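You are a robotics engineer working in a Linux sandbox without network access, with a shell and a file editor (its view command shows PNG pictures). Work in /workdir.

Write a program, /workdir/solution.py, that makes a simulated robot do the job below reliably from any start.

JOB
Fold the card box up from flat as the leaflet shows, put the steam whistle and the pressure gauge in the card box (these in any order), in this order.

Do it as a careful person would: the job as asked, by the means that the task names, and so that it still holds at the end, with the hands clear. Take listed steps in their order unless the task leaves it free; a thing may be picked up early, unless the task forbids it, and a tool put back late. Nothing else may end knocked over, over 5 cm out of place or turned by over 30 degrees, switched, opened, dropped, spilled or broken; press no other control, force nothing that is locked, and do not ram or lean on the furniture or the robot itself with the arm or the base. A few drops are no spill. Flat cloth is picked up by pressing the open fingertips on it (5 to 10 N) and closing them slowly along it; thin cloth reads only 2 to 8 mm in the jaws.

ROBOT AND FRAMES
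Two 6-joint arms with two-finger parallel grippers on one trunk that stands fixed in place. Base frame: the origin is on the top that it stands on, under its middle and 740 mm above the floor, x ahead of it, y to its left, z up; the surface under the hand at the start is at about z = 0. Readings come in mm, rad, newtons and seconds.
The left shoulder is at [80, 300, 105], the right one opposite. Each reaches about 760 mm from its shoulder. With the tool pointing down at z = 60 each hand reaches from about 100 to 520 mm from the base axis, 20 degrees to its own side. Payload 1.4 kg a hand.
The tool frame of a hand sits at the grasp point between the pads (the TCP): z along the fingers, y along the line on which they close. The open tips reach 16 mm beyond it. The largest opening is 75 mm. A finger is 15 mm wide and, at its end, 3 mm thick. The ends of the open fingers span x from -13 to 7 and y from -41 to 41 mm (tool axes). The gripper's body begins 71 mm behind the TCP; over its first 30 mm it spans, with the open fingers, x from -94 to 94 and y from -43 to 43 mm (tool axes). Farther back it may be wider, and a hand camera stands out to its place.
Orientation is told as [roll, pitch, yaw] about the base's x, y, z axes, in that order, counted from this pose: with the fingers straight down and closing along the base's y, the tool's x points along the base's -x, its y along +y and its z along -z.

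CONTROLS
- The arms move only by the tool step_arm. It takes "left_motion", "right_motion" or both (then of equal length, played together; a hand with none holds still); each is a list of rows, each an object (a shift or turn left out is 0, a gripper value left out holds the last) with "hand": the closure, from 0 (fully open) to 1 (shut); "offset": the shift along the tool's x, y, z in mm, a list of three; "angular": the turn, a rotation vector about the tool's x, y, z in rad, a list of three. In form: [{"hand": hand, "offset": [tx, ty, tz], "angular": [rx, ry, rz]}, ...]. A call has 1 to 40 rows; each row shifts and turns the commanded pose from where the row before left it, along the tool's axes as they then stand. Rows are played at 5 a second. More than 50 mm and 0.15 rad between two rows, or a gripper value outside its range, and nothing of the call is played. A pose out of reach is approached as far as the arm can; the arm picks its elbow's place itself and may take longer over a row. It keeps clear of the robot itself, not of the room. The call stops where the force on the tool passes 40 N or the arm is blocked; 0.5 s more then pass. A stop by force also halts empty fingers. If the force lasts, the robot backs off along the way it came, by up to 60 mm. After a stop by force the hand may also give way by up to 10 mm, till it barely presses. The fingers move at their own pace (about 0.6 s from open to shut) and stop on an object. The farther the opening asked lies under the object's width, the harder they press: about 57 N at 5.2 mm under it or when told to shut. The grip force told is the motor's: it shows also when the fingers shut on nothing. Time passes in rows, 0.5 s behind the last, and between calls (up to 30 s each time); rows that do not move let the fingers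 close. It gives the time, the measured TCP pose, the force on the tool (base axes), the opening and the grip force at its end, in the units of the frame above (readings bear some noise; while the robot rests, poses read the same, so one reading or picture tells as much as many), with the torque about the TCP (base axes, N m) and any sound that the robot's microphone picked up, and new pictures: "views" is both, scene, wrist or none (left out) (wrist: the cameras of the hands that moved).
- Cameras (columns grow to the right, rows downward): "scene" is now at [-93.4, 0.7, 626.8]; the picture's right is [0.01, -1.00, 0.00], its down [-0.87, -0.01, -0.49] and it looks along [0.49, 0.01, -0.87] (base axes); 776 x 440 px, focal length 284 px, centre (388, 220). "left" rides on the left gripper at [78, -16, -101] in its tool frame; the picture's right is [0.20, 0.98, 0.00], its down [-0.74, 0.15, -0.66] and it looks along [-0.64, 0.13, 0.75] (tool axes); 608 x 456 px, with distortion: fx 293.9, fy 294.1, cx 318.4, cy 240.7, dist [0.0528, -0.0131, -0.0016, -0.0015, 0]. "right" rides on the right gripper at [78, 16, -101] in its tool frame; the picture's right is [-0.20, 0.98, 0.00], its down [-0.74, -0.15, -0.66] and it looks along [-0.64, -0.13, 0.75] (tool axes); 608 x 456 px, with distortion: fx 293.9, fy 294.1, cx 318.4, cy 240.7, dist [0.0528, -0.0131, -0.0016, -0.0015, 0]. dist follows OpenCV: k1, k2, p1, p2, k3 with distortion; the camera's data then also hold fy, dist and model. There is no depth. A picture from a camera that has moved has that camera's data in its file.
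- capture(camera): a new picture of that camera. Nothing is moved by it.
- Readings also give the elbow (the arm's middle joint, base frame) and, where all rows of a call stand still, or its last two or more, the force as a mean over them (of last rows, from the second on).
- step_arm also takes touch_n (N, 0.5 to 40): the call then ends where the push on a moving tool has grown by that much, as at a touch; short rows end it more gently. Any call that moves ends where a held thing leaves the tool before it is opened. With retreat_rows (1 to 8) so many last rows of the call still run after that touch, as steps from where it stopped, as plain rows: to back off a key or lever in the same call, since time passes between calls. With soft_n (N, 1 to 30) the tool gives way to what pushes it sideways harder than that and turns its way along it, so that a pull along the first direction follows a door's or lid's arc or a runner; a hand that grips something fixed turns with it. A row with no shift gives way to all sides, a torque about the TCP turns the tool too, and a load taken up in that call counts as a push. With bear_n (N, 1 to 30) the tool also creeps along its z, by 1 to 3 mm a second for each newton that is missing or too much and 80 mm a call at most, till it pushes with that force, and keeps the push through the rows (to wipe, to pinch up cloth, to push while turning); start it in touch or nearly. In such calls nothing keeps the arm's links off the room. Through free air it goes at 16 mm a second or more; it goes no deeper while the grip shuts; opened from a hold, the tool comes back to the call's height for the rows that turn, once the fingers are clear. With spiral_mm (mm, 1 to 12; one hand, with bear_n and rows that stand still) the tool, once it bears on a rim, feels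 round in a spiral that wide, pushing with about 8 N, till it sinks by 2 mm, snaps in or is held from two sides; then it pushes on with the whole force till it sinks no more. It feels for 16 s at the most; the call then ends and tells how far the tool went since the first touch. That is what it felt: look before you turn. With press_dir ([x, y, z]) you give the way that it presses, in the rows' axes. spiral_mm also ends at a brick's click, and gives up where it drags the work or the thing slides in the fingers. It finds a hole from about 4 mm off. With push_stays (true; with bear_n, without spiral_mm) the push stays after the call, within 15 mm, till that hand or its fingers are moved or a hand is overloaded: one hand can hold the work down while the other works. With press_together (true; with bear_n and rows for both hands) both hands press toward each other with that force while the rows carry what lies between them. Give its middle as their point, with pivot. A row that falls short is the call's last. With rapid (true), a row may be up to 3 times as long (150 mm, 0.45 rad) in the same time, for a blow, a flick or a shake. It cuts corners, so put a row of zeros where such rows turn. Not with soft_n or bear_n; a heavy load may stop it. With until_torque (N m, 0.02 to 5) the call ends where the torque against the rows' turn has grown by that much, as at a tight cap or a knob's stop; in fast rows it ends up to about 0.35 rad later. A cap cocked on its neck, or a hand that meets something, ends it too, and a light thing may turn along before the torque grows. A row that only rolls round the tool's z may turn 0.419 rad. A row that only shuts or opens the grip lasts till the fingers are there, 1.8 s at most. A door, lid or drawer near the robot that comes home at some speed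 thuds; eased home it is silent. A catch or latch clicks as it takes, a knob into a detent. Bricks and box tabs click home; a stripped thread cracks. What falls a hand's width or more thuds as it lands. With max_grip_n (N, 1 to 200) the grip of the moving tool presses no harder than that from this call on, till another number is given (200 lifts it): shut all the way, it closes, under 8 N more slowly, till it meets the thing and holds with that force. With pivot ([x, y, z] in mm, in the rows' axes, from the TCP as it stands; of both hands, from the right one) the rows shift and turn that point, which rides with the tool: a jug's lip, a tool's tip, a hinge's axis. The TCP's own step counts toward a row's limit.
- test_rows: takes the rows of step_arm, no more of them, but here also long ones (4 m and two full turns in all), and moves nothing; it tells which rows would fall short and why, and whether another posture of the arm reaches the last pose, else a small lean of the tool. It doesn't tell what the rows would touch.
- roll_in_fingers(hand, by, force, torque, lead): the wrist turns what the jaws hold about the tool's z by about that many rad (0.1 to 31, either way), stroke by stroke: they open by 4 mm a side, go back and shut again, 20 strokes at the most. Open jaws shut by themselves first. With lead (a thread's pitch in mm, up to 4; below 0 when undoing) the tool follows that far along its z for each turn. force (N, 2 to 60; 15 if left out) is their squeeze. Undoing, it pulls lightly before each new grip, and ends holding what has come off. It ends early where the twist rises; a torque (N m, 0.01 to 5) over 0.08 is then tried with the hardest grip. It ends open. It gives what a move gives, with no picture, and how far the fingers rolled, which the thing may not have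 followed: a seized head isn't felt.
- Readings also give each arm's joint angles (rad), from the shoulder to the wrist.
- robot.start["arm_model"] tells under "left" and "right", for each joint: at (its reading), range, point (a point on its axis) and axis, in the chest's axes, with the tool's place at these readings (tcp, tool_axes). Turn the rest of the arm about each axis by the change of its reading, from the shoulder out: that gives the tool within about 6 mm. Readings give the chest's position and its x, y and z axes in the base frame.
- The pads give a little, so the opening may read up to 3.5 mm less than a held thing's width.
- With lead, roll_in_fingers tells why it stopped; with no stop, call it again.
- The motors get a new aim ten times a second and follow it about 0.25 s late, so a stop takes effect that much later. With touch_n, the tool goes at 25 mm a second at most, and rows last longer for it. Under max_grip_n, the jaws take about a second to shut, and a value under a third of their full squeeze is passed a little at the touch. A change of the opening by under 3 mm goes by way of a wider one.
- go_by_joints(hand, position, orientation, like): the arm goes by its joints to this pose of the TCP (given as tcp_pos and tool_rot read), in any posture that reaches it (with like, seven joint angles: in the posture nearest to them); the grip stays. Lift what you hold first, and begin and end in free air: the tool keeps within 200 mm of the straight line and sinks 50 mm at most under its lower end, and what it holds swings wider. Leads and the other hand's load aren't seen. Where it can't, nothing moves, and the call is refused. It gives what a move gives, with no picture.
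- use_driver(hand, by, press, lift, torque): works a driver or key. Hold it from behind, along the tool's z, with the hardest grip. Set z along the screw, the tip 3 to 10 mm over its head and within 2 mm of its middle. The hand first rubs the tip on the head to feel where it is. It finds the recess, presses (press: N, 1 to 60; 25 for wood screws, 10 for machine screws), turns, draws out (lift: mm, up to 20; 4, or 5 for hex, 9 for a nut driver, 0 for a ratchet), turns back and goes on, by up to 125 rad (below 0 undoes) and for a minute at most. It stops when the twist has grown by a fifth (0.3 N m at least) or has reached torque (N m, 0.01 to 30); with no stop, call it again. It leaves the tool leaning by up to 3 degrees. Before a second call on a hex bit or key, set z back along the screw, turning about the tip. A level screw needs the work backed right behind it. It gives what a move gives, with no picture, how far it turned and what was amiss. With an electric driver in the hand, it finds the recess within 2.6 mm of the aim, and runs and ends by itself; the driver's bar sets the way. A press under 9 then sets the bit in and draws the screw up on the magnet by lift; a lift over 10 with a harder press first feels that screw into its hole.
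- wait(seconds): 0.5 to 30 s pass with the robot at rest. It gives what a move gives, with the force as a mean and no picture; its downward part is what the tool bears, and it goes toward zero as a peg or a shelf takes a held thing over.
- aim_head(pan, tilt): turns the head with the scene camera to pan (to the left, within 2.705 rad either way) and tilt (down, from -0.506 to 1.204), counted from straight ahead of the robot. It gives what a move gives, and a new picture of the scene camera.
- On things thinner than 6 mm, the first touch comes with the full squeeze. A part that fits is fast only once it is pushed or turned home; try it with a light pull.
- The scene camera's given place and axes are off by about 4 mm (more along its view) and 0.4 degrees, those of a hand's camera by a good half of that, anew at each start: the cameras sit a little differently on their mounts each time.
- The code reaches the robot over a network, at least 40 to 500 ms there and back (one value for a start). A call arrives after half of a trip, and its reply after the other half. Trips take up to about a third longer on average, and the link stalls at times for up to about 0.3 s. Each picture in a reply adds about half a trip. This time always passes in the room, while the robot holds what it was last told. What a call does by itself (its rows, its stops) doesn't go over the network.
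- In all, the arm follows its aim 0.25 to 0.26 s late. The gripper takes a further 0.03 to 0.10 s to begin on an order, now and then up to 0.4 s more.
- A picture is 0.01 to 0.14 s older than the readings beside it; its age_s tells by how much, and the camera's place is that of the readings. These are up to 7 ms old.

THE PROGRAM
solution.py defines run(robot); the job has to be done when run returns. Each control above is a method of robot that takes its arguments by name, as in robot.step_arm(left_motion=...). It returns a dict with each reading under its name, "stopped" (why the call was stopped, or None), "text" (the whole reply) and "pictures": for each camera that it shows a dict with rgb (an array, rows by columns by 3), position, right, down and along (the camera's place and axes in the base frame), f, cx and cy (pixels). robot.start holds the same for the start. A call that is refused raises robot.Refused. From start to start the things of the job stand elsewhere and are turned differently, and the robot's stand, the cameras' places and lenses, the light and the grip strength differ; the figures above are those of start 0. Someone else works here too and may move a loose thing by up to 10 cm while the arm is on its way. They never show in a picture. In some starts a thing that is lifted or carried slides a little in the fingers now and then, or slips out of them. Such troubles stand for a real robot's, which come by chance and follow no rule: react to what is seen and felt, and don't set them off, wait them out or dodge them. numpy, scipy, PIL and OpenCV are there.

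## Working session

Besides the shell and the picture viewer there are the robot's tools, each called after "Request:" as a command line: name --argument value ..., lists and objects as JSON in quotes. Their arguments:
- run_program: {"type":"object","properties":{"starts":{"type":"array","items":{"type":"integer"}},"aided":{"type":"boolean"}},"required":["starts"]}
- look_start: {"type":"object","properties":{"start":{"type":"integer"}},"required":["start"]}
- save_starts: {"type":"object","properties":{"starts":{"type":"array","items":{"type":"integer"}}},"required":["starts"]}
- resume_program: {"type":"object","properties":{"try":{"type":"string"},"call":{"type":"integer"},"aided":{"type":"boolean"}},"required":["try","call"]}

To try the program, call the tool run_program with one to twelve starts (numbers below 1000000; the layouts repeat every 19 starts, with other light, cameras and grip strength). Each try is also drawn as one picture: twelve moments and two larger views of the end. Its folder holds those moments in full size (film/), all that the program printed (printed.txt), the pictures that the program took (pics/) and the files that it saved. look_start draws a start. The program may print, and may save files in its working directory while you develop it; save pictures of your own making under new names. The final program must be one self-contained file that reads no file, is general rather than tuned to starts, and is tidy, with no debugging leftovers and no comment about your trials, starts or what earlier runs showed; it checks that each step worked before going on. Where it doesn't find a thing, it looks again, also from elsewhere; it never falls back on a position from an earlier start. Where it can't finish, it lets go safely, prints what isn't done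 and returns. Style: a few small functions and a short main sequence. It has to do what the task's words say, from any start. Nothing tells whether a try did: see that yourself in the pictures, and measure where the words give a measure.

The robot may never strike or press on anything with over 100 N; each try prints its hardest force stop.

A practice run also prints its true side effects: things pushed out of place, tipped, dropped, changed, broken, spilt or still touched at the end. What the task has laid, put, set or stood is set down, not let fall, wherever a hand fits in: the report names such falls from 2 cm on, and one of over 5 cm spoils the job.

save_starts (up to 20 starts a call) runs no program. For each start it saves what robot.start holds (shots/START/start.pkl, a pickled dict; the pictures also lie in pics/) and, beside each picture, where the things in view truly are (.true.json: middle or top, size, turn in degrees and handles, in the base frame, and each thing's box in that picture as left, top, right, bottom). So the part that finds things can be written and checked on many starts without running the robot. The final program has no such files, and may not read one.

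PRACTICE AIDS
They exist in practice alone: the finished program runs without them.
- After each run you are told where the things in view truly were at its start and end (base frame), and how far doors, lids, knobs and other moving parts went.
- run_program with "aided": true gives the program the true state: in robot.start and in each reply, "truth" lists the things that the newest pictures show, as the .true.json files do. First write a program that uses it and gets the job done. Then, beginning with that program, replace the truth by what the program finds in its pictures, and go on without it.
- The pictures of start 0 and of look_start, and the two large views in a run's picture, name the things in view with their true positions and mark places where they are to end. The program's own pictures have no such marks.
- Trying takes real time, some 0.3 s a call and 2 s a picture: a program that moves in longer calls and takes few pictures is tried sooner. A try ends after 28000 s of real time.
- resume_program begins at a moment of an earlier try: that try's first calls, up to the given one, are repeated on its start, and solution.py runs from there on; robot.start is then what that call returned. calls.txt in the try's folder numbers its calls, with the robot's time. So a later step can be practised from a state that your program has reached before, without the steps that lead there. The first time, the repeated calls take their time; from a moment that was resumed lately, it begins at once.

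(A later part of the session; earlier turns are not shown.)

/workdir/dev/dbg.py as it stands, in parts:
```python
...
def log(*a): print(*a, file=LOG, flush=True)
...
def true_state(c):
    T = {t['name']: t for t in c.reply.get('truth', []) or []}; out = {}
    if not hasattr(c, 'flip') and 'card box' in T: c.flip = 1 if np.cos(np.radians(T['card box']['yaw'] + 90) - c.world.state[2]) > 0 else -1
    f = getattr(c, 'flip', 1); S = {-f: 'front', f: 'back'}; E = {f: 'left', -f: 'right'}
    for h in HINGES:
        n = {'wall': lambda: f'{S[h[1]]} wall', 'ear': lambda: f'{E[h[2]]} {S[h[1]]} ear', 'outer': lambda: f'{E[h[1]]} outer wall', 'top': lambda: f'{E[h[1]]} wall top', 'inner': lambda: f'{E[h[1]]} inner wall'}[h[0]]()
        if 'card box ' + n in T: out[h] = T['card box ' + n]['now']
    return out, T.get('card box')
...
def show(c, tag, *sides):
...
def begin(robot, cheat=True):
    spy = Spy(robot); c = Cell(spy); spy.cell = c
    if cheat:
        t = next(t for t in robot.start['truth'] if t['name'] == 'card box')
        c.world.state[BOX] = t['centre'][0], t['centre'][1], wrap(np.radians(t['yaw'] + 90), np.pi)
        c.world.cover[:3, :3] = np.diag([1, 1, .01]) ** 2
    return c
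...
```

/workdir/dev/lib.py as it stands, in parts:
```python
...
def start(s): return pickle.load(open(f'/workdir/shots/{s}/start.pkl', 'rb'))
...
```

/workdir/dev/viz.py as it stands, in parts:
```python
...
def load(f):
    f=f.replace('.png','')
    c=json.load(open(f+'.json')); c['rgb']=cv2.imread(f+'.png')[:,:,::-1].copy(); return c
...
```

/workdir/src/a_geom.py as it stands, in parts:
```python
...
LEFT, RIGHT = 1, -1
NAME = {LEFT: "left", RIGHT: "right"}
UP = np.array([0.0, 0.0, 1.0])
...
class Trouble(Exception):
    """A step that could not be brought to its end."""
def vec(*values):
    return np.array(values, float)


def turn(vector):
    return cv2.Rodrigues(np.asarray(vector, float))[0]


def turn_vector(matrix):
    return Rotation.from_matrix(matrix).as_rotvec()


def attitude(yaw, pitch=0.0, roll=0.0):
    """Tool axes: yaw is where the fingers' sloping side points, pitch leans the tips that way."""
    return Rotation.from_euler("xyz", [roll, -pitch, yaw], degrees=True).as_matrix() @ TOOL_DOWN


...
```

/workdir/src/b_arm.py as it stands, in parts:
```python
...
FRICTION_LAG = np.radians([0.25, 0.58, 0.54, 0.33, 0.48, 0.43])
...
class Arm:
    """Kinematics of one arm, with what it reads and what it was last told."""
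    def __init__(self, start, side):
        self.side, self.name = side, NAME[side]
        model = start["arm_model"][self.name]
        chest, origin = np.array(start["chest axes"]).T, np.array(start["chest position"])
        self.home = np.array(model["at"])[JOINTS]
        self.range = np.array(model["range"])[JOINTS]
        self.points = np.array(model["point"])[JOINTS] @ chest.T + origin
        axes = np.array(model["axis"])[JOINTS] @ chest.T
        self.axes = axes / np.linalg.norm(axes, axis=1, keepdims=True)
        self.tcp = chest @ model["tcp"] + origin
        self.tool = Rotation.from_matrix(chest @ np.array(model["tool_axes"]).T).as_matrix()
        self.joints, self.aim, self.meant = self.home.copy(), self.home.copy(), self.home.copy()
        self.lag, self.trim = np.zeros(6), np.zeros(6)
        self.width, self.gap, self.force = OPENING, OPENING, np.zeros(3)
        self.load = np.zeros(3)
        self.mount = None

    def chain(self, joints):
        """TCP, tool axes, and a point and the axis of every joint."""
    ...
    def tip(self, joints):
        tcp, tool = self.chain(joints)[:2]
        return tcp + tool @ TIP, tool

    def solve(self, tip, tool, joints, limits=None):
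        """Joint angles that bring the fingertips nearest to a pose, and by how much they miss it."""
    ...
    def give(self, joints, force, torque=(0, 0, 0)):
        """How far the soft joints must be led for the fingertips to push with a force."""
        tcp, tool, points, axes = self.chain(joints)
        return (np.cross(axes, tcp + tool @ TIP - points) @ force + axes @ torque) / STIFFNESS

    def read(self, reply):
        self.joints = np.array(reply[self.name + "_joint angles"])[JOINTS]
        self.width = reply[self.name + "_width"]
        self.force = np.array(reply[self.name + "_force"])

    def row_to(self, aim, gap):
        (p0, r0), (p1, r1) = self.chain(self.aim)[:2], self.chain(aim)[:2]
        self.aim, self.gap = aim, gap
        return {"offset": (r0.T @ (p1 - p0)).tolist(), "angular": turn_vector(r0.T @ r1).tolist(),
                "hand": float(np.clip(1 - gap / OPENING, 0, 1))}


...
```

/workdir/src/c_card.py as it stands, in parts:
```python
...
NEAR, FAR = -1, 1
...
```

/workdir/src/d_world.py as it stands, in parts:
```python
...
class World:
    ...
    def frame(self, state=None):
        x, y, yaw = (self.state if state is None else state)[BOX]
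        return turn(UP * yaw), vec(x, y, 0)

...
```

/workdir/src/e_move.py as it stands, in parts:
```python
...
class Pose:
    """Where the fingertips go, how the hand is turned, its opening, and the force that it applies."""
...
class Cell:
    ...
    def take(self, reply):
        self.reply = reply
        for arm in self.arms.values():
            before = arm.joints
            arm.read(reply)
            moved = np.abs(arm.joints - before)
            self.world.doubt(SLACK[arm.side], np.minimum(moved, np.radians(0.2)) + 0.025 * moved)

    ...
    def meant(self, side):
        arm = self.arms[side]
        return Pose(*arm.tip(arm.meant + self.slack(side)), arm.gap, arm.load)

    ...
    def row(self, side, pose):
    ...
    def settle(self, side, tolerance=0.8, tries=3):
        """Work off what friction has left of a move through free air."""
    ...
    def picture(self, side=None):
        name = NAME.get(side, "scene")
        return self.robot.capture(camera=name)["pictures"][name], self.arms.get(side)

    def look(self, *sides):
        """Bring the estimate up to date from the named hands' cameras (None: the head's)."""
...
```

```bash
cd /workdir; cat src/e_move.py dev/dbg.py dev/e6.py dev/e7.py dev/mk.sh dev/last.sh dev/lib.py
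```

```text
# ---------------------------------------------------------------- moving

class Pose:
    """Where the fingertips go, how the hand is turned, its opening, and the force that it applies."""

    def __init__(self, tip, tool, gap=0.0, force=(0, 0, 0)):
        self.tip, self.tool, self.gap, self.force = vec(*tip), tool, gap, vec(*force)

    def moved(self, shift=(0, 0, 0), force=None, gap=None):
        return Pose(self.tip + shift, self.tool, self.gap if gap is None else gap,
                    self.force if force is None else force)

    def within(self, rotation, origin):
        return Pose(origin + rotation @ self.tip, rotation @ self.tool, self.gap, rotation @ self.force)

    def toward(self, other, share):
        return Pose(self.tip + share * (other.tip - self.tip),
                    self.tool @ turn(share * turn_vector(self.tool.T @ other.tool)),
                    other.gap, self.force + share * (other.force - self.force))


class Cell:
    """The robot, moved in true poses: what the arms misread, their friction and their softness are allowed for."""

    def __init__(self, robot):
        self.robot = robot
        self.arms = {side: Arm(robot.start, side) for side in NAME}
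        self.world = World(self.arms)
        self.reply = robot.start
        for arm in self.arms.values():
            arm.read(robot.start)
            measure_mount(arm, robot.start["pictures"][arm.name])

    def take(self, reply):
        self.reply = reply
        for arm in self.arms.values():
            before = arm.joints
            arm.read(reply)
            moved = np.abs(arm.joints - before)
            self.world.doubt(SLACK[arm.side], np.minimum(moved, np.radians(0.2)) + 0.025 * moved)

    def slack(self, side):
        return self.world.state[SLACK[side]]

    def meant(self, side):
        arm = self.arms[side]
        return Pose(*arm.tip(arm.meant + self.slack(side)), arm.gap, arm.load)

    def actual(self, side):
        arm = self.arms[side]
        return Pose(*arm.tip(arm.joints + self.slack(side)), arm.width, arm.load)

    def at_box(self, pose):
        return pose.within(*self.world.frame())

    def to_box(self, pose):
        rotation, origin = self.world.frame()
        return pose.within(rotation.T, -rotation.T @ origin)

    def row(self, side, pose):
        arm, slack = self.arms[side], self.slack(side)
        limits = arm.range + slack[:, None] + (0.04, -0.04)
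        joints = arm.solve(pose.tip, pose.tool, arm.meant + slack, limits)[0] - slack
        step = joints - arm.meant
        arm.lag = np.clip(arm.lag + 3 * step, -FRICTION_LAG, FRICTION_LAG)
        arm.trim = arm.trim * np.exp(-np.abs(step).max() / 0.3)
        arm.meant, arm.load = joints, pose.force
        aim = joints + arm.lag + arm.trim + arm.give(joints, pose.force)
        return arm.row_to(np.clip(aim, *(arm.range + (0.02, -0.02)).T), pose.gap)

    def move(self, paths, step=25.0, rest=1, **options):
        """Lead one or both hands through their poses (base frame), by about step mm a row."""
        paths = {side: [self.meant(side)] + (path if isinstance(path, list) else [path]) for side, path in paths.items()}
        rows = {side: [] for side in paths}
        for leg in range(1, max(len(path) for path in paths.values()) + rest):
            legs = {side: (path[min(leg - 1, len(path) - 1)], path[min(leg, len(path) - 1)]) for side, path in paths.items()}
            count = max(max(np.linalg.norm(b.tip - a.tip) / step, np.linalg.norm(b.force - a.force) / 3,
                            np.linalg.norm(turn_vector(a.tool.T @ b.tool)) / min(0.1, step / 150), 1)
                        for a, b in legs.values())
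            count = int(np.ceil(count - 1e-6))
            for side, (a, b) in legs.items():
                rows[side] += [self.row(side, a.toward(b, (i + 1) / count)) for i in range(count)]
        return self.play(rows, **options)

    def play(self, rows, **options):
        for first in range(0, len(next(iter(rows.values()))), 40):
            motions = {NAME[side] + "_motion": some[first:first + 40] for side, some in rows.items()}
            self.take(self.robot.step_arm(**motions, views="none", **options))
            if self.reply["stopped"] or "out of reach" in self.reply["text"]:
                for side in rows:
                    self.resume(side)
                return False
        return True

    def resume(self, side):
        """After a call that was cut short, take the arm's aim from its readings."""
        arm = self.arms[side]
        torque = 1000 * np.array(self.reply[arm.name + "_ft_torque"])
        arm.meant, arm.load = arm.joints.copy(), np.zeros(3)
        arm.aim = arm.joints.copy()
        arm.lag, arm.trim = np.zeros(6), np.zeros(6)

    def settle(self, side, tolerance=0.8, tries=3):
        """Work off what friction has left of a move through free air."""
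        arm = self.arms[side]
        for _ in range(tries):
            if np.linalg.norm(arm.tip(arm.meant)[0] - arm.tip(arm.joints)[0]) < tolerance:
                break
            error = (arm.meant - arm.joints) * (np.abs(arm.meant - arm.joints) > 0.0012)
            onward = error * arm.lag > 0
            lag = np.where(error == 0, arm.lag, np.sign(error) * FRICTION_LAG)
            arm.trim = arm.trim + error * np.where(onward & (lag == arm.lag), 1, 0.5)
            arm.lag = lag
            self.move({side: self.meant(side)}, rest=1)

    def picture(self, side=None):
        name = NAME.get(side, "scene")
        return self.robot.capture(camera=name)["pictures"][name], self.arms.get(side)

    def look(self, *sides):
        """Bring the estimate up to date from the named hands' cameras (None: the head's)."""
        views = [self.picture(side) for side in sides]
        state, cover, matched, expected = self.world.fit(views)
        if matched.sum() >= 25 and matched.sum() > 0.5 * expected.sum():
            self.world.state, self.world.cover = state, cover
            return True
        return False


import pickle, copy
LOG = open('log.txt', 'w'); REC = []
def log(*a): print(*a, file=LOG, flush=True)
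def fmt(a, n=1): return '(' + ','.join(f'{x:.{n}f}' for x in a) + ')'
def true_state(c):
    T = {t['name']: t for t in c.reply.get('truth', []) or []}; out = {}
    if not hasattr(c, 'flip') and 'card box' in T: c.flip = 1 if np.cos(np.radians(T['card box']['yaw'] + 90) - c.world.state[2]) > 0 else -1
    f = getattr(c, 'flip', 1); S = {-f: 'front', f: 'back'}; E = {f: 'left', -f: 'right'}
    for h in HINGES:
        n = {'wall': lambda: f'{S[h[1]]} wall', 'ear': lambda: f'{E[h[2]]} {S[h[1]]} ear', 'outer': lambda: f'{E[h[1]]} outer wall', 'top': lambda: f'{E[h[1]]} wall top', 'inner': lambda: f'{E[h[1]]} inner wall'}[h[0]]()
        if 'card box ' + n in T: out[h] = T['card box ' + n]['now']
    return out, T.get('card box')
def short(h): return {'wall': lambda: 'NF'[h[1] > 0], 'ear': lambda: 'e' + 'nf'[h[1] > 0] + 'rl'[h[2] > 0]}.get(h[0], lambda: h[0][0] + 'rl'[h[1] > 0])()
def show(c, tag, *sides):
    r = c.reply; t = f"[{tag}] {r['clock']:.0f}s #{getattr(c, 'calls', 0)}" + (f" STOP={r['stopped']}" if r['stopped'] else ''); R = c.world.frame()[0]
    for s in sides:
        a, m = c.to_box(c.actual(s)), c.to_box(c.meant(s))
        t += f" | {NAME[s][0]} {fmt(a.tip)} e={fmt(a.tip - m.tip)} F={fmt(R.T @ c.arms[s].force, 0)} w={a.gap:.0f}"
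    f, b = true_state(c)
    t += ' | ' + ' '.join(f'{short(h)}={v:.0f}' for h, v in f.items() if abs(v) > .5)
    if b: t += f" box={int(b['centre'][0])},{int(b['centre'][1])},{int(b['centre'][2])},{b['yaw']:.0f},{b['tilt']}"
    log(t)
    for k, v in r.items():
        if isinstance(v, str) and k not in ('text', 'stopped'): log('     !!', k[:22], v)
class Spy:
    def __init__(s, robot): s.robot = robot; s.start = robot.start; s.cell = None
    def __getattr__(s, name):
        def call(**kw):
            r = getattr(s.robot, name)(**kw); c = s.cell
            if c is not None:
                c.calls = getattr(c, 'calls', 0) + 1
                if 'truth' in r and name == 'capture': c.reply = dict(c.reply, truth=r['truth'])
                REC.append(dict(name=name, n=c.calls, r=r, arms={k: copy.deepcopy(vars(a)) for k, a in c.arms.items()}, state=c.world.state.copy(), cover=c.world.cover.copy(), true=true_state(c)))
            return r
        return call
def begin(robot, cheat=True):
    spy = Spy(robot); c = Cell(spy); spy.cell = c
    if cheat:
        t = next(t for t in robot.start['truth'] if t['name'] == 'card box')
        c.world.state[BOX] = t['centre'][0], t['centre'][1], wrap(np.radians(t['yaw'] + 90), np.pi)
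        c.world.cover[:3, :3] = np.diag([1, 1, .01]) ** 2
    return c
def sync(c, spread=2):
    for h, v in true_state(c)[0].items(): c.world.expect(h, v, spread if abs(v) > 1 else .3)
def run(robot):
    try: main(robot)
    finally: pickle.dump(REC, open('rec.pkl', 'wb'))
def main(robot):
    c = begin(robot); B = c.at_box
    hold = Pose((0, 65, 3), attitude(-85, 30)); work = Pose((-113, -60, 0), attitude(90, 15, 10))
    c.move({LEFT: B(hold.moved((0, 0, 50))), RIGHT: B(work.moved((0, 0, 50)))}); log(c.look(LEFT, RIGHT))
    c.move({LEFT: B(hold.moved((0, 0, 12))), RIGHT: B(work.moved((0, 0, 12)))}); log(c.look(LEFT, RIGHT)); show(c, 'hover', LEFT, RIGHT)
    c.move({LEFT: B(hold.moved((0, 0, 5))), RIGHT: B(work.moved((0, 0, 5)))}); show(c, 'hover', LEFT, RIGHT)
    c.settle(LEFT); c.settle(RIGHT); show(c, 'settled', LEFT, RIGHT)
    c.move({LEFT: [B(hold), B(hold.moved(force=(0, 0, -18)))]}, step=3); show(c, 'hold', LEFT)
    c.move({RIGHT: [B(work), B(work.moved(force=(0, 0, -1.5)))]}, step=2); show(c, 'down', RIGHT)
    log(c.look(LEFT, RIGHT)); show(c, 'looked', LEFT, RIGHT)
    edge = work.moved((1, 0, 0))
    c.move({RIGHT: [B(edge.moved(force=(3, 0, -1))), B(edge.moved(force=(7, 0, -1)))]}, step=2); show(c, 'push', RIGHT)
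    c.picture(RIGHT)
    for a in (3, 6, 10, 15, 20, 30, 45, 60, 75, 90, 105, 120):
        r = 50 - min(a, 40) / 5; al = np.radians(a); radial = vec(-np.cos(al), 0, np.sin(al)); tang = vec(np.sin(al), 0, np.cos(al))
        p = Pose(vec(-61.5, -60, 0) + r * radial, work.tool, 0, -radial * max(0, 7 - a / 6) + tang * 1.5)
        c.move({RIGHT: B(p)}, step=3); show(c, f'arc {a}', RIGHT)
        if a in (10, 45, 90): c.picture(RIGHT)
    c.move({RIGHT: B(Pose((-115, -60, 35), work.tool))}, step=10); show(c, 'off', RIGHT)
    c.picture(RIGHT); c.picture(LEFT); c.picture()
    c.take(robot.wait(seconds=5)); show(c, 'wait')
def main(robot):
    c = begin(robot); B = c.at_box
    c.move({RIGHT: B(Pose((0, -50, 60), attitude(80), 75))}); log(c.look(RIGHT))
    for gap, pitch, roll in ((0,0,0),(0,10,0),(0,20,0),(0,30,0),(0,-8,0),(0,-16,0),(0,0,15),(0,0,30),(0,0,45),(40,0,15),(40,0,30),(40,0,45),(40,0,0)):
        T = attitude(70, pitch, roll); p = Pose((-10, -50, 3 + gap/2*np.sin(np.radians(roll))), T, gap)
        c.move({RIGHT: B(p.moved((0, 0, 14)))}); c.look(RIGHT)
        c.move({RIGHT: [B(p.moved((0, 0, 3))), B(p.moved((0, 0, 0), force=(0, 0, -3)))]}, step=3); c.look(RIGHT)
        a = c.to_box(c.actual(RIGHT)); d = -a.tool[2]
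        show(c, f'{gap} {pitch} {roll}', RIGHT); log('      down in tool', fmt(d, 3), 'support beyond TIP', round(a.tip[2] - 3 - abs(d[1])*a.gap/2, 2))
        c.move({RIGHT: B(p.moved((0, 0, 14)))}, rest=0)
    def fork(phi, gap, press, inner=-55):
        T = attitude(90, 0, phi); y = T[:, 1] * np.sign(T[0, 1])
        return Pose(vec(inner, -20, 3) - y * gap / 2, T, gap, (0, 0, -press))
    for sg in (1, -1):
        T = attitude(90, 0, sg*10); log(sg, T[:, 2], T[:, 1])
    c.move({RIGHT: B(fork(0, 60, 0).moved((0, 0, 15)))}); c.look(RIGHT)
    c.move({RIGHT: B(fork(2, 60, 0).moved((0, 0, 4)))}, step=5); c.settle(RIGHT); c.look(RIGHT); show(c, 'hover', RIGHT)
cd /workdir; cat src/[a-y]_*.py dev/dbg.py dev/$1.py > solution.py; python3 -m py_compile solution.py
cd /workdir; date; N=$(ls runs | sort -V | tail -1 | cut -d_ -f1); for R in runs/${N}_*; do echo $R; cut -c1-${1:-260} $R/log.txt; tail -5 $R/printed.txt; done
import glob, pickle, json, time, os
for _f in sorted(glob.glob('/workdir/src/*.py')): exec(compile(open(_f).read(), _f, 'exec'))
np.set_printoptions(precision=2, suppress=True, linewidth=220)
def start(s): return pickle.load(open(f'/workdir/shots/{s}/start.pkl', 'rb'))
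def save(f, im): cv2.imwrite(f, im[:, :, ::-1])
def grid(ims, n, sc=1):
    ims = [cv2.resize(i, None, fx=sc, fy=sc, interpolation=cv2.INTER_AREA) for i in ims]
    h = max(i.shape[0] for i in ims); w = max(i.shape[1] for i in ims)
    M = np.zeros((h*((len(ims)+n-1)//n), w*n, 3), np.uint8)
    for k, i in enumerate(ims): M[k//n*h:k//n*h+i.shape[0], k%n*w:k%n*w+i.shape[1]] = i
    return M
```

View /workdir/start0/pics/000_scene.png

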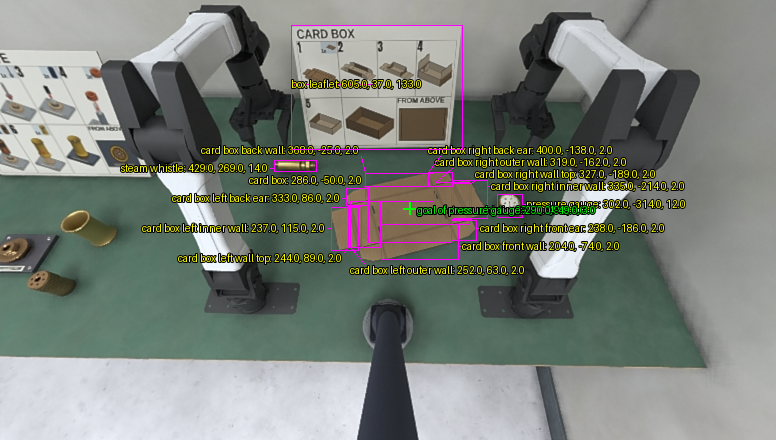

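```bash
cd /workdir; ls pics start0 start0/pics runs/009_start0 runs/008_start0 runs/008_start0/pics | head -100; cat runs/008_start0/log.txt | cut -c1-220; python3 -c "
import json
d=json.load(open('/workdir/shots/0/'+[f for f in __import__('os').listdir('/workdir/shots/0') if 'true' in f][0])) if any('true' in f for f in __import__('os').listdir('/workdir/shots/0')) else None
print(str(d)[:3000])"; ls shots/0 shots/0/pics
```

```text
pics:

runs/008_start0:
calls.txt
film
film.png
log.txt
pics
printed.txt
rec.pkl
solution.py

runs/008_start0/pics:
000_left.json
000_left.png
000_right.json
000_right.png
000_scene.json
000_scene.png
003_left.json
003_left.png
004_right.json
004_right.png
006_left.json
006_left.png
007_right.json
007_right.png
018_left.json
018_left.png
019_right.json
019_right.png
021_right.json
021_right.png
026_right.json
026_right.png
032_right.json
032_right.png
037_right.json
037_right.png
042_right.json
042_right.png
043_left.json
043_left.png
044_scene.json
044_scene.png

runs/009_start0:
calls.txt
film
film.png
log.txt
pics
printed.txt
rec.pkl
solution.py

start0:
pics

start0/pics:
000_left.json
000_left.png
000_right.json
000_right.png
000_scene.json
000_scene.png
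True
True
[hover] 7s #6 | l (-0.5,65.6,14.0) e=(0.2,1.0,-1.4) F=(-1,0,1) w=0 | r (-115.0,-59.8,11.1) e=(-0.9,0.6,0.3) F=(0,-0,0) w=0 |  box=286,-50,2,-73,0
[hover] 8s #7 | l (-0.5,66.6,8.2) e=(-0.5,1.6,0.2) F=(-0,0,3) w=0 | r (-114.6,-60.4,4.5) e=(-1.6,-0.4,-0.5) F=(0,1,0) w=0 |  box=286,-50,2,-73,0
[settled] 13s #12 | l (0.4,65.1,7.8) e=(0.4,0.1,-0.2) F=(-1,1,4) w=0 | r (-113.5,-59.7,4.9) e=(-0.5,0.3,-0.1) F=(-0,-1,1) w=0 |  box=286,-50,2,-73,0
[hold] 16s #13 | l (-1.3,70.3,1.8) e=(-1.3,5.3,-1.2) F=(-1,1,22) w=0 |  box=286,-50,2,-73,0
[down] 17s #14 | r (-113.5,-59.7,3.9) e=(-0.5,0.3,3.9) F=(1,-1,7) w=0 |  box=286,-50,2,-73,0
True
[looked] 17s #16 | l (0.2,65.1,7.4) e=(-1.4,5.7,-2.6) F=(-1,2,22) w=0 | r (-113.3,-59.4,3.8) e=(-0.5,0.3,3.9) F=(1,-1,7) w=0 |  box=286,-50,2,-73,0
[push] 19s #17 | r (-110.4,-58.2,4.4) e=(1.6,1.8,4.4) F=(-6,-1,5) w=0 |  box=286,-50,2,-73,0
[arc 3] 20s #19 | r (-108.4,-59.2,4.3) e=(2.5,0.8,1.7) F=(-6,-2,0) w=0 |  box=287,-50,2,-73,0
[arc 6] 21s #20 | r (-106.1,-60.6,4.9) e=(4.0,-0.6,-0.2) F=(-5,-2,-1) w=0 |  box=288,-50,2,-72,0
[arc 10] 23s #21 | r (-103.7,-62.5,7.4) e=(5.1,-2.4,-0.9) F=(-5,-1,-2) w=0 | N=3 box=290,-50,2,-71,0
[arc 15] 24s #23 | r (-75.3,-50.3,14.6) e=(31.6,9.7,2.5) F=(-0,-0,-1) w=0 | N=1 box=290,-50,2,-71,0
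[arc 20] 25s #24 | r (-75.0,-51.8,17.2) e=(29.8,8.2,1.4) F=(-1,0,-0) w=0 | N=1 box=290,-50,2,-71,0
[arc 30] 26s #25 | r (-80.2,-56.3,22.0) e=(19.4,3.7,-0.0) F=(-0,0,-0) w=0 | N=1 box=290,-50,2,-71,0
[arc 45] 28s #26 | r (-82.8,-59.1,30.0) e=(8.4,0.9,0.3) F=(-2,0,-1) w=0 | N=1 box=290,-50,2,-71,0
[arc 60] 30s #28 | r (-72.9,-58.6,36.9) e=(9.6,1.4,0.5) F=(-0,0,-1) w=0 | N=1 box=291,-50,2,-71,0
[arc 75] 31s #29 | r (-62.9,-58.9,40.4) e=(9.5,1.1,-0.2) F=(-1,0,-0) w=0 | N=1 box=291,-50,2,-71,0
[arc 90] 33s #30 | r (-50.1,-58.2,41.9) e=(11.4,1.8,-0.1) F=(-1,1,-0) w=0 | N=1 box=291,-50,2,-71,0
[arc 105] 35s #32 | r (-40.4,-58.5,39.6) e=(10.2,1.5,-0.9) F=(-1,0,-0) w=0 | N=1 box=291,-50,2,-71,0
[arc 120] 36s #33 | r (-29.9,-58.2,35.6) e=(10.6,1.8,-0.8) F=(-2,1,-0) w=0 | N=1 box=291,-50,2,-71,0
[off] 39s #34 | r (-114.8,-59.3,35.0) e=(0.2,0.7,0.0) F=(2,0,1) w=0 | N=1 box=291,-50,2,-71,0
[wait] 45s #37 | N=1 box=291,-50,2,-71,0
None
shots/0:
pics
start.pkl

shots/0/pics:
000_left.json
000_left.png
000_left.true.json
000_right.json
000_right.png
000_right.true.json
000_scene.json
000_scene.png
000_scene.true.json
```

```bash
cd /workdir; python3 - <<'E'
s=open('src/e_move.py').read()
s=s.replace('''    def __init__(self, tip, tool, gap=0.0, force=(0, 0, 0)):
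        self.tip, self.tool, self.gap, self.force = vec(*tip), tool, gap, vec(*force)

    def moved(self, shift=(0, 0, 0), force=None, gap=None):
        return Pose(self.tip + shift, self.tool, self.gap if gap is None else gap,
                    self.force if force is None else force)

    def within(self, rotation, origin):
        return Pose(origin + rotation @ self.tip, rotation @ self.tool, self.gap, rotation @ self.force)

    def toward(self, other, share):
        return Pose(self.tip + share * (other.tip - self.tip),
                    self.tool @ turn(share * turn_vector(self.tool.T @ other.tool)),
                    other.gap, self.force + share * (other.force - self.force))
''','''    def __init__(self, tip, tool, gap=0.0, force=(0, 0, 0), torque=(0, 0, 0)):
        self.tip, self.tool, self.gap, self.force, self.torque = vec(*tip), tool, gap, vec(*force), vec(*torque)

    def moved(self, shift=(0, 0, 0), **changes):
        return Pose(**{**vars(self), "tip": self.tip + shift, **changes})

    def within(self, rotation, origin):
        return Pose(origin + rotation @ self.tip, rotation @ self.tool, self.gap,
                    rotation @ self.force, rotation @ self.torque)

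    def toward(self, other, share):
        def between(name):
            return getattr(self, name) * (1 - share) + getattr(other, name) * share

        return Pose(between("tip"), self.tool @ turn(share * turn_vector(self.tool.T @ other.tool)),
                    other.gap, between("force"), between("torque"))
''')
a=s.index('    def meant(self, side):'); b=s.index('    def settle(self')
s=s[:a]+'''    def meant(self, side):
        arm = self.arms[side]
        return Pose(*arm.tip(arm.meant + self.slack(side)), arm.gap, *arm.load)

    def actual(self, side):
        arm = self.arms[side]
        return Pose(*arm.tip(arm.joints + self.slack(side)), arm.width, *arm.load)

    def at_box(self, pose):
        return pose.within(*self.world.frame())

    def to_box(self, pose):
        rotation, origin = self.world.frame()
        return pose.within(rotation.T, -rotation.T @ origin)

    def reach(self, side, poses, joints=None):
        """The joint readings along poses, and the worst miss."""
        arm, slack = self.arms[side], self.slack(side)
        limits = arm.range + slack[:, None] + (0.04, -0.04)
        path, worst = [arm.meant if joints is None else joints], 0.0
        for pose in poses:
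            joints, miss = arm.solve(pose.tip, pose.tool, path[-1] + slack, limits)
            path.append(joints - slack)
            worst = max(worst, miss)
        return path[1:], worst

    def move(self, paths, step=25.0, rest=1, **options):
        """Lead one or both hands through their poses (base frame), by about step mm a row."""
        paths = {side: [self.meant(side)] + (path if isinstance(path, list) else [path]) for side, path in paths.items()}
        poses = {side: [] for side in paths}
        for leg in range(1, max(len(path) for path in paths.values()) + rest):
            legs = {side: (path[min(leg - 1, len(path) - 1)], path[min(leg, len(path) - 1)]) for side, path in paths.items()}
            count = max(max(np.linalg.norm(b.tip - a.tip) / step, np.linalg.norm(b.force - a.force) / 4,
                            np.linalg.norm(turn_vector(a.tool.T @ b.tool)) / min(0.12, step / 100), 1)
                        for a, b in legs.values())
            count = int(np.ceil(count - 1e-6))
            for side, (a, b) in legs.items():
                poses[side] += [a.toward(b, (i + 1) / count) for i in range(count)]
        reached = {side: self.reach(side, poses[side]) for side in paths}
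        for side, (_, miss) in reached.items():
            if miss > 6:
                raise Trouble(f"a pose is out of the {NAME[side]} arm's reach")
        return self.play({side: [(self.arms[side].lead(joints, pose.force, pose.torque), pose.gap)
                                 for joints, pose in zip(reached[side][0], poses[side])] for side in paths}, **options)

    def play(self, aims, **options):
        """Send (joint aim, opening) lists as rows, split where they are too long."""
        rows = {side: [] for side in aims}
        for both in zip(*aims.values()):
            count = max(self.arms[side].rows_needed(aim) for side, (aim, _) in zip(aims, both))
            for side, (aim, gap) in zip(aims, both):
                arm = self.arms[side]
                rows[side] += [arm.row_to(part, gap) for part in np.linspace(arm.aim, aim, count + 1)[1:]]
        for first in range(0, len(next(iter(rows.values()))), 40):
            motions = {NAME[side] + "_motion": some[first:first + 40] for side, some in rows.items()}
            self.take(self.robot.step_arm(**motions, views="none", **options))
            if self.reply["stopped"] or any("out of reach" in key for key in self.reply):
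                for side in rows:
                    self.arms[side].let_be()
                return False
        return True

'''+s[b:]
open('src/e_move.py','w').write(s)
s=open('src/b_arm.py').read()
s=s.replace("self.load = np.zeros(3)","self.load = np.zeros((2, 3))")
s=s.replace('''    def row_to(self''','''    def lead(self, joints, force, torque):
        """The aim that brings the joints, against their friction and softness, to these angles under this load."""
        step = joints - self.meant
        self.lag = np.clip(self.lag + 3 * step, -FRICTION_LAG, FRICTION_LAG)
        self.trim = self.trim * np.exp(-np.abs(step).max() / 0.3)
        self.meant, self.load = joints, np.array([force, torque])
        return np.clip(joints + self.lag + self.trim + self.give(joints, force, torque), *(self.range + (0.02, -0.02)).T)

    def let_be(self):
        """After a call that was cut short, take the aim from the readings."""
        self.meant, self.aim = self.joints.copy(), self.joints.copy()
        self.lag, self.trim, self.load = np.zeros(6), np.zeros(6), np.zeros((2, 3))

    def rows_needed(self, aim):
        (p0, r0), (p1, r1) = self.chain(self.aim)[:2], self.chain(aim)[:2]
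        return 1 + int(max(np.linalg.norm(p1 - p0) / 45, np.linalg.norm(turn_vector(r0.T @ r1)) / 0.14))

    def row_to(self''')
open('src/b_arm.py','w').write(s)
E
cat > dev/e8.py <<'E'
def lean_hand(heading, pitch, roll):
    """fin along heading; roll about the horizontal heading axis applied last"""
    return turn(UP*np.radians(heading)) @ turn(vec(1,0,0)*np.radians(roll)) @ attitude(0, pitch)
def fork(s, phi, span, press, gap, inner=53, y=0, pitch=5):
    T = lean_hand(90, pitch, -s*phi)
    across = T[:, 1] * np.sign(T[0, 1]) * s
    at = vec(s*inner, y, 3); tip = at + across * span / 2; F = vec(0, 0, -press)
    return Pose(tip, T, gap, F, np.cross(at - tip, F))
def main(robot):
    c = begin(robot); B = c.at_box; s = FAR; H = RIGHT
    log(fork(s, 30, 60, 0, 60).tool[:, 2], fork(s, 30, 60, 0, 60).tip)
    c.move({H: B(fork(s, -2.5, 64, 0, 64).moved((0, 0, 60)))}); log(c.look(H))
    c.move({H: B(fork(s, -2.5, 64, 0, 64).moved((0, 0, 15)))}); log(c.look(H))
    c.move({H: B(fork(s, -2.5, 64, 0, 64).moved((0, 0, 4)))}, step=5); c.settle(H); c.look(H); show(c, 'hover', H)
    c.move({H: [B(fork(s, -2.5, 64, 0, 64)), B(fork(s, -2.5, 64, 8, 64).moved(torque=(0,0,0))), B(fork(s, -2.5, 64, 16, 64))]}, step=3); show(c, 'press', H); c.picture(H)
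    c.move({H: B(fork(s, -2.5, 57, 16, 0))}, rest=6, max_grip_n=9); show(c, 'grip', H); c.picture(H); log(c.reply['right_grasp_force'])
    for phi in (3, 8, 15, 25, 35, 45):
        c.move({H: B(fork(s, phi, 57 - phi/12, 16, 0))}, step=4, rest=0); show(c, f'roll {phi}', H); log(c.reply['right_grasp_force'], c.reply['right_ft_torque'])
        if phi in (15, 45): c.picture(H); c.picture()
    c.move({H: B(fork(s, 45, 70, 10, 70))}, rest=3, max_grip_n=200); show(c, 'open', H)
    c.move({H: [B(fork(s, 45, 70, 0, 70)), B(fork(s, 45, 70, 0, 70).moved((-10,0,30)))]}, step=8); show(c, 'up', H); c.picture(H)
    c.take(robot.wait(seconds=5)); show(c, 'wait'); c.take(robot.wait(seconds=20)); show(c, 'wait')
E
sh dev/mk.sh e8; cat > /tmp/t.py <<'E'
exec(open('/workdir/dev/lib.py').read()); exec(open('/workdir/dev/e8.py').read())
print(fork(1,30,60,0,60).tool, fork(1,30,60,0,60).tip, fork(-1,30,60,0,60).tool, fork(-1,30,60,0,60).tip)
print(np.degrees(Arm(start(0),RIGHT).range), np.degrees(Arm(start(0),RIGHT).home))
E
python3 /tmp/t.py
```

```text
[[ 0.04 -0.87  0.5 ]
 [-1.    0.    0.09]
 [-0.08 -0.5  -0.86]] [78.98 -0.   18.  ] [[-0.04 -0.87 -0.5 ]
 [-1.    0.    0.09]
 [-0.08  0.5  -0.86]] [-78.98   0.    18.  ]
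[[-148.  173.]
 [ -88.  118.]
 [   2.  175.]
 [ -88.   88.]
 [   2.  178.]
 [-118.  118.]] [ 0.45 25.39 72.63 82.82 89.47  0.48]
```

Request:
run_program --starts '[0]' --aided true

```text
start 0: the program ran to its end; ended at 52 s after 25 calls; force stops 0; side effects: none; picture: runs/010_start0/film.png
truly, at the start (base frame, mm): card box middle [286.0, -50.0, 2.0], turned -73.0 degrees; steam whistle middle [429.0, 269.0, 14.0], turned 179.0 degrees; card box inside top [290.0, -49.0, 3.0], turned -73.0 degrees; pressure gauge middle [302.0, -314.0, 12.0], turned -52.0 degrees; card box right inner wall middle [335.0, -214.0, 2.0], turned to 0.0 degrees (shut 90.0, open 0.0); card box right wall top middle [327.0, -189.0, 2.0], turned to 0.0 degrees (shut 90.0, open 0.0); card box right outer wall middle [319.0, -162.0, 2.0], turned to 0.0 degrees (shut 90.0, open 0.0); card box right back ear middle [400.0, -138.0, 2.0], turned to 0.0 degrees (shut 90.0, open 0.0); card box right front ear middle [238.0, -186.0, 2.0], turned to 0.0 degrees (shut 90.0, open 0.0); card box left back ear middle [333.0, 86.0, 2.0], turned to 0.0 degrees (shut 90.0, open 0.0); card box left inner wall middle [237.0, 115.0, 2.0], turned to 0.0 degrees (shut 90.0, open 0.0); card box left wall top middle [244.0, 89.0, 2.0], turned to 0.0 degrees (shut 90.0, open 0.0); card box back wall middle [368.0, -25.0, 2.0], turned to 0.0 degrees (shut 90.0, open 0.0); card box left outer wall middle [252.0, 63.0, 2.0], turned to 0.0 degrees (shut 90.0, open 0.0); card box front wall middle [204.0, -74.0, 2.0], turned to 0.0 degrees (shut 90.0, open 0.0); box leaflet middle [605.0, 37.0, 133.0], turned -88.0 degrees
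truly, at the end (base frame, mm): card box middle [288.0, -47.0, 2.0], turned -74.0 degrees; steam whistle middle [429.0, 269.0, 14.0], turned 179.0 degrees; card box inside top [292.0, -46.0, 3.0], turned -74.0 degrees; pressure gauge middle [302.0, -314.0, 12.0], turned -52.0 degrees; card box back wall middle [371.0, -23.0, 2.0], turned to 0.2 degrees (shut 90.0, open 0.0); card box left back ear middle [337.0, 89.0, 2.0], turned to 0.3 degrees (shut 90.0, open 0.0); card box left outer wall middle [256.0, 66.0, 2.0], turned to 0.0 degrees (shut 90.0, open 0.0); card box right outer wall middle [321.0, -160.0, 2.0], turned to 0.4 degrees (shut 90.0, open 0.0); card box front wall middle [206.0, -71.0, 2.0], turned to 0.0 degrees (shut 90.0, open 0.0); card box left wall top middle [248.0, 92.0, 2.0], turned to -0.0 degrees (shut 90.0, open 0.0); card box right wall top middle [328.0, -186.0, 2.0], turned to -0.0 degrees (shut 90.0, open 0.0); card box left inner wall middle [241.0, 118.0, 2.0], turned to -0.0 degrees (shut 90.0, open 0.0); card box left front ear middle [175.0, 42.0, 2.0], turned to 0.2 degrees (shut 90.0, open 0.0); card box right inner wall middle [336.0, -212.0, 2.0], turned to -0.0 degrees (shut 90.0, open 0.0); card box right front ear middle [240.0, -182.0, 2.0], turned to 0.0 degrees (shut 90.0, open 0.0); box leaflet middle [605.0, 37.0, 133.0], turned -88.0 degrees
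truly, parts that move: card box right inner wall turns from 90 (shut) to 0 (open) degrees: 0 at the start, 0 to 0 on the way, -0 at the end; card box right wall top turns from 90 (shut) to 0 (open) degrees: 0 at the start, 0 to 0 on the way, -0 at the end; card box right outer wall turns from 90 (shut) to 0 (open) degrees: 0 at the start, 0 to 0.4 on the way, 0.4 at the end; card box right back ear turns from 90 (shut) to 0 (open) degrees: 0 at the start, 0 to 0 on the way, 0 at the end; card box right front ear turns from 90 (shut) to 0 (open) degrees: 0 at the start, 0 to 0 on the way, 0 at the end; card box left back ear turns from 90 (shut) to 0 (open) degrees: 0 at the start, 0 to 0.3 on the way, 0.3 at the end; card box left inner wall turns from 90 (shut) to 0 (open) degrees: 0 at the start, 0 to 0 on the way, -0 at the end; card box left wall top turns from 90 (shut) to 0 (open) degrees: 0 at the start, 0 to 0 on the way, -0 at the end
```

```bash
cd /workdir; sh dev/last.sh; ls runs/010*/pics | grep png | tr '\n' ' '
```

```text
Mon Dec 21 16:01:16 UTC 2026
runs/010_start0
[ 0.49809735  0.08715574 -0.86272992] [ 7.89807621e+01 -1.59086286e-15  1.80000000e+01]
True
True
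[hover] 7s #6 | r (84.8,-0.2,5.6) e=(-0.3,-0.3,0.3) F=(-1,1,1) w=64 |  box=286,-50,2,-73,0
[press] 9s #7 | r (84.7,-0.0,1.4) e=(-0.3,-0.0,-0.3) F=(-0,2,19) w=64 |  box=286,-50,2,-73,0
[grip] 12s #9 | r (80.4,1.5,1.6) e=(-1.1,1.6,-0.2) F=(-0,-1,15) w=56 |  box=287,-49,2,-73,0
7.6
[roll 3] 13s #11 | r (80.1,0.4,3.2) e=(-1.2,0.4,-1.2) F=(1,1,17) w=56 | F=6 box=287,-49,2,-73,0
7.1 [-0.23, 0.59, 0.0]
[roll 8] 15s #12 | r (71.6,-2.1,2.4) e=(-9.3,-2.1,-4.6) F=(-4,1,13) w=34 |  box=289,-48,2,-74,0
0.0 [0.02, 0.01, -0.01]
[roll 15] 17s #13 | r (62.9,-3.6,1.1) e=(-17.0,-3.6,-9.2) F=(-3,1,15) w=13 |  box=291,-47,2,-74,0
0.0 [0.0, -0.16, 0.01]
[roll 25] 18s #16 | r (58.8,-4.8,-1.4) e=(-19.1,-4.8,-16.0) F=(-1,1,12) w=0 |  box=294,-47,2,-74,0
0.2 [-0.02, -0.02, 0.04]
[roll 35] 20s #17 | r (57.4,-4.9,-2.1) e=(-17.8,-4.9,-20.6) F=(0,0,10) w=0 |  box=294,-47,2,-74,0
0.1 [-0.04, -0.05, 0.0]
[roll 45] 22s #18 | r (56.4,-7.0,-2.5) e=(-15.4,-7.0,-24.3) F=(3,-0,10) w=0 |  box=294,-47,2,-74,0
0.0 [-0.01, -0.03, -0.01]
[open] 24s #21 | r (75.9,-3.5,22.4) e=(-1.8,-3.4,-5.4) F=(1,-0,5) w=69 |  box=288,-47,2,-74,0
[up] 26s #22 | r (66.7,0.3,55.8) e=(-1.0,0.3,-1.9) F=(-0,-0,-1) w=70 |  box=288,-47,2,-74,0
[wait] 31s #23 |  box=288,-47,2,-74,0
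[wait] 52s #23 |  box=288,-47,2,-74,0
000_left.png 000_right.png 000_scene.png 002_right.png 005_right.png 007_right.png 009_right.png 012_right.png 017_right.png 018_scene.png 022_right.png 023_scene.png 026_right.png 
```

```bash
cd /workdir; cat dev/mont.py; python3 dev/mont.py /tmp/m.png 2 1 runs/010_start0/pics/{009,012}_right.png; cat runs/010_start0/calls.txt | cut -c1-150 | head -30
```

```text
import sys
from PIL import Image, ImageDraw
out=sys.argv[1]; cols=int(sys.argv[2]); sc=float(sys.argv[3]); fs=sys.argv[4:]
ims=[Image.open(f).convert('RGB') for f in fs]
ims=[im.resize((int(im.width*sc),int(im.height*sc)),Image.LANCZOS) for im in ims]
w=max(i.width for i in ims);h=max(i.height for i in ims)
M=Image.new('RGB',(w*cols,h*((len(ims)+cols-1)//cols)))
for i,(im,f) in enumerate(zip(ims,fs)):
    ImageDraw.Draw(im).text((3,3),'/'.join(f.split('/')[-3:]).replace('pics/',''),fill=(255,255,0)); M.paste(im,((i%cols)*w,(i//cols)*h))
M.save(out)
1 4.1 s step_arm
2 4.2 s capture
3 5.5 s step_arm
4 5.6 s capture
5 7.2 s step_arm
6 7.2 s capture
7 9.4 s step_arm
8 9.5 s capture
9 11.5 s step_arm
10 11.6 s capture
11 12.8 s step_arm
12 15.2 s step_arm
13 16.6 s step_arm
14 16.7 s capture
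15 16.8 s capture
16 18.5 s step_arm
17 20.1 s step_arm
18 21.7 s step_arm
19 21.8 s capture
20 21.9 s capture
21 23.5 s step_arm
22 25.7 s step_arm
23 25.8 s capture
24 31.4 s wait
25 52.0 s wait
```

View /tmp/m.png

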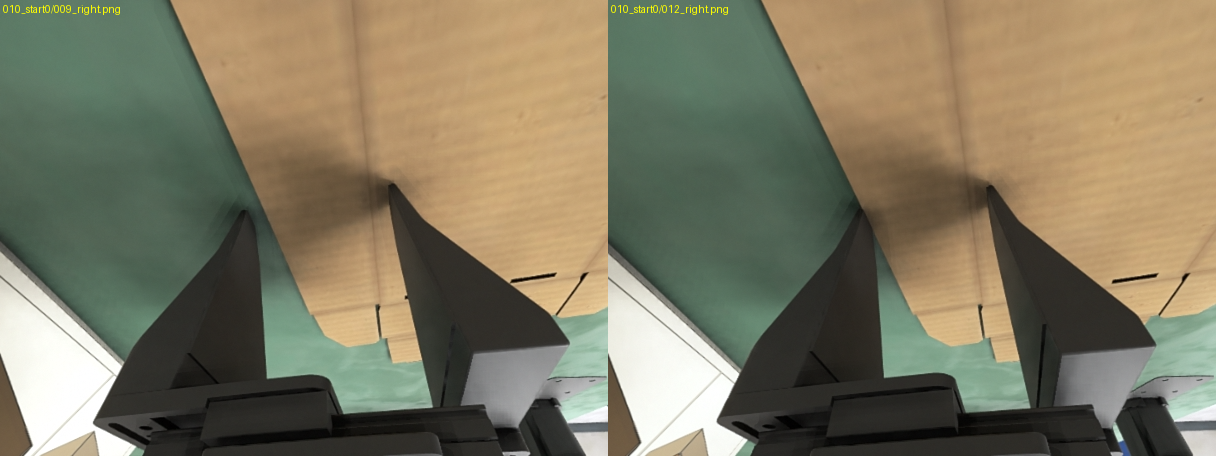

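```bash
cd /workdir; python3 - <<'E'
s=open('dev/e8.py').read()
s=s[:s.index('def main')]+'''
def main(robot):
    c = begin(robot); B = c.at_box; s = FAR; H = RIGHT
    for press, grip, pitch, step, phis in ((28, 18, 0, 4, (8, 16, 28, 40)), (28, 25, 0, 8, (12, 25, 40)), (28, 12, 0, 12, (20, 40))):
        log('---', press, grip, pitch, step)
        f = lambda phi, span, press, gap: B(fork(s, phi, span, press, gap, pitch=pitch))
        c.move({H: f(-2.5, 64, 0, 64).moved((0, 0, 60))}); c.look(H)
        c.move({H: f(-2.5, 64, 0, 64).moved((0, 0, 15))}); c.look(H)
        c.move({H: f(-2.5, 64, 0, 64).moved((0, 0, 4))}, step=5); c.settle(H); c.look(H)
        c.move({H: [f(-2.5, 64, 0, 64), f(-2.5, 64, 12, 64).moved(torque=(0,0,0)), f(-2.5, 64, press, 64)]}, step=3); show(c, 'press', H)
        c.move({H: f(-2.5, 57, press, 0)}, rest=4, max_grip_n=grip); show(c, 'grip', H); log('   ', c.reply['right_grasp_force'], c.reply['right_width'], c.reply['right_ft_torque'])
        for phi in phis:
            c.move({H: f(phi, 57 - phi/12, press, 0)}, step=step, rest=0); show(c, f'roll {phi}', H); log('   ', c.reply['right_grasp_force'], c.reply['right_width'], c.reply['right_ft_torque'])
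            if c.arms[H].width < 40: break
        c.picture(H)
        c.move({H: f(phi, 70, 5, 70)}, rest=3, max_grip_n=200); show(c, 'open', H)
        c.move({H: [f(phi, 70, 0, 70), f(phi, 70, 0, 70).moved((-10,0,30))]}, step=8); show(c, 'up', H)
        if true_state(c)[0].get(('wall', s), 0) > 5:
            c.picture(H); c.take(robot.wait(seconds=5)); show(c, 'wait'); c.take(robot.wait(seconds=20)); show(c, 'wait'); break
'''
open('dev/e8.py','w').write(s)
E
sh dev/mk.sh e8
```

```text
(no output)
```

Request:
run_program --starts '[0]' --aided true

```text
start 0: the program crashed; ended at 25 s after 17 calls; force stops 0; side effects: none; picture: runs/011_start0/film.png
truly, at the start (base frame, mm): card box middle [286.0, -50.0, 2.0], turned -73.0 degrees; steam whistle middle [429.0, 269.0, 14.0], turned 179.0 degrees; card box inside top [290.0, -49.0, 3.0], turned -73.0 degrees; pressure gauge middle [302.0, -314.0, 12.0], turned -52.0 degrees; card box right inner wall middle [335.0, -214.0, 2.0], turned to 0.0 degrees (shut 90.0, open 0.0); card box right wall top middle [327.0, -189.0, 2.0], turned to 0.0 degrees (shut 90.0, open 0.0); card box right outer wall middle [319.0, -162.0, 2.0], turned to 0.0 degrees (shut 90.0, open 0.0); card box right back ear middle [400.0, -138.0, 2.0], turned to 0.0 degrees (shut 90.0, open 0.0); card box right front ear middle [238.0, -186.0, 2.0], turned to 0.0 degrees (shut 90.0, open 0.0); card box left back ear middle [333.0, 86.0, 2.0], turned to 0.0 degrees (shut 90.0, open 0.0); card box left inner wall middle [237.0, 115.0, 2.0], turned to 0.0 degrees (shut 90.0, open 0.0); card box left wall top middle [244.0, 89.0, 2.0], turned to 0.0 degrees (shut 90.0, open 0.0); card box back wall middle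 [368.0, -25.0, 2.0], turned to 0.0 degrees (shut 90.0, open 0.0); card box left outer wall middle [252.0, 63.0, 2.0], turned to 0.0 degrees (shut 90.0, open 0.0); card box front wall middle [204.0, -74.0, 2.0], turned to 0.0 degrees (shut 90.0, open 0.0); box leaflet middle [605.0, 37.0, 133.0], turned -88.0 degrees
truly, at the end (base frame, mm): card box middle [286.0, -49.0, 2.0], turned -73.0 degrees; steam whistle middle [429.0, 269.0, 14.0], turned 179.0 degrees; card box inside top [290.0, -48.0, 3.0], turned -73.0 degrees; pressure gauge middle [302.0, -314.0, 12.0], turned -52.0 degrees; card box back wall middle [368.0, -25.0, 3.0], turned to 4.5 degrees (shut 90.0, open 0.0); card box left back ear middle [334.0, 87.0, 3.0], turned to 0.0 degrees (shut 90.0, open 0.0); card box right back ear middle [400.0, -137.0, 3.0], turned to 0.0 degrees (shut 90.0, open 0.0); card box left outer wall middle [253.0, 63.0, 2.0], turned to 0.0 degrees (shut 90.0, open 0.0); card box right outer wall middle [320.0, -162.0, 2.0], turned to 0.1 degrees (shut 90.0, open 0.0); card box front wall middle [204.0, -74.0, 2.0], turned to -0.0 degrees (shut 90.0, open 0.0); card box left wall top middle [245.0, 90.0, 2.0], turned to -0.0 degrees (shut 90.0, open 0.0); card box right wall top middle [327.0, -188.0, 2.0], turned to -0.0 degrees (shut 90.0, open 0.0); card box left inner wall middle [237.0, 115.0, 2.0], turned to -0.0 degrees (shut 90.0, open 0.0); card box left front ear middle [172.0, 39.0, 2.0], turned to -0.0 degrees (shut 90.0, open 0.0); card box right inner wall middle [335.0, -214.0, 2.0], turned to -0.0 degrees (shut 90.0, open 0.0); card box right front ear middle [239.0, -185.0, 2.0], turned to -0.0 degrees (shut 90.0, open 0.0)
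truly, parts that move: card box right inner wall turns from 90 (shut) to 0 (open) degrees: 0 at the start, 0 to 0 on the way, -0 at the end; card box right wall top turns from 90 (shut) to 0 (open) degrees: 0 at the start, 0 to 0 on the way, -0 at the end; card box right outer wall turns from 90 (shut) to 0 (open) degrees: 0 at the start, 0 to 0.1 on the way, 0.1 at the end; card box right back ear turns from 90 (shut) to 0 (open) degrees: 0 at the start, 0 to 0 on the way, 0 at the end; card box right front ear turns from 90 (shut) to 0 (open) degrees: 0 at the start, 0 to 0 on the way, -0 at the end; card box left back ear turns from 90 (shut) to 0 (open) degrees: 0 at the start, 0 to 0 on the way, 0 at the end; card box left inner wall turns from 90 (shut) to 0 (open) degrees: 0 at the start, 0 to 0 on the way, -0 at the end; card box left wall top turns from 90 (shut) to 0 (open) degrees: 0 at the start, 0 to 0 on the way, -0 at the end
Traceback (most recent call last):
  File "solution.py", line 652, in run
    try: main(robot)
         ~~~~^^^^^^^
  File "solution.py", line 668, in main
    c.move({H: f(-2.5, 64, 0, 64).moved((0, 0, 60))}); c.look(H)
    ~~~~~~^^^^^^^^^^^^^^^^^^^^^^^^^^^^^^^^^^^^^^^^^^^
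  File "solution.py", line 559, in move
    raise Trouble(f"a pose is out of the {NAME[side]} arm's reach")
<run_path>.Trouble: a pose is out of the right arm's reach
```

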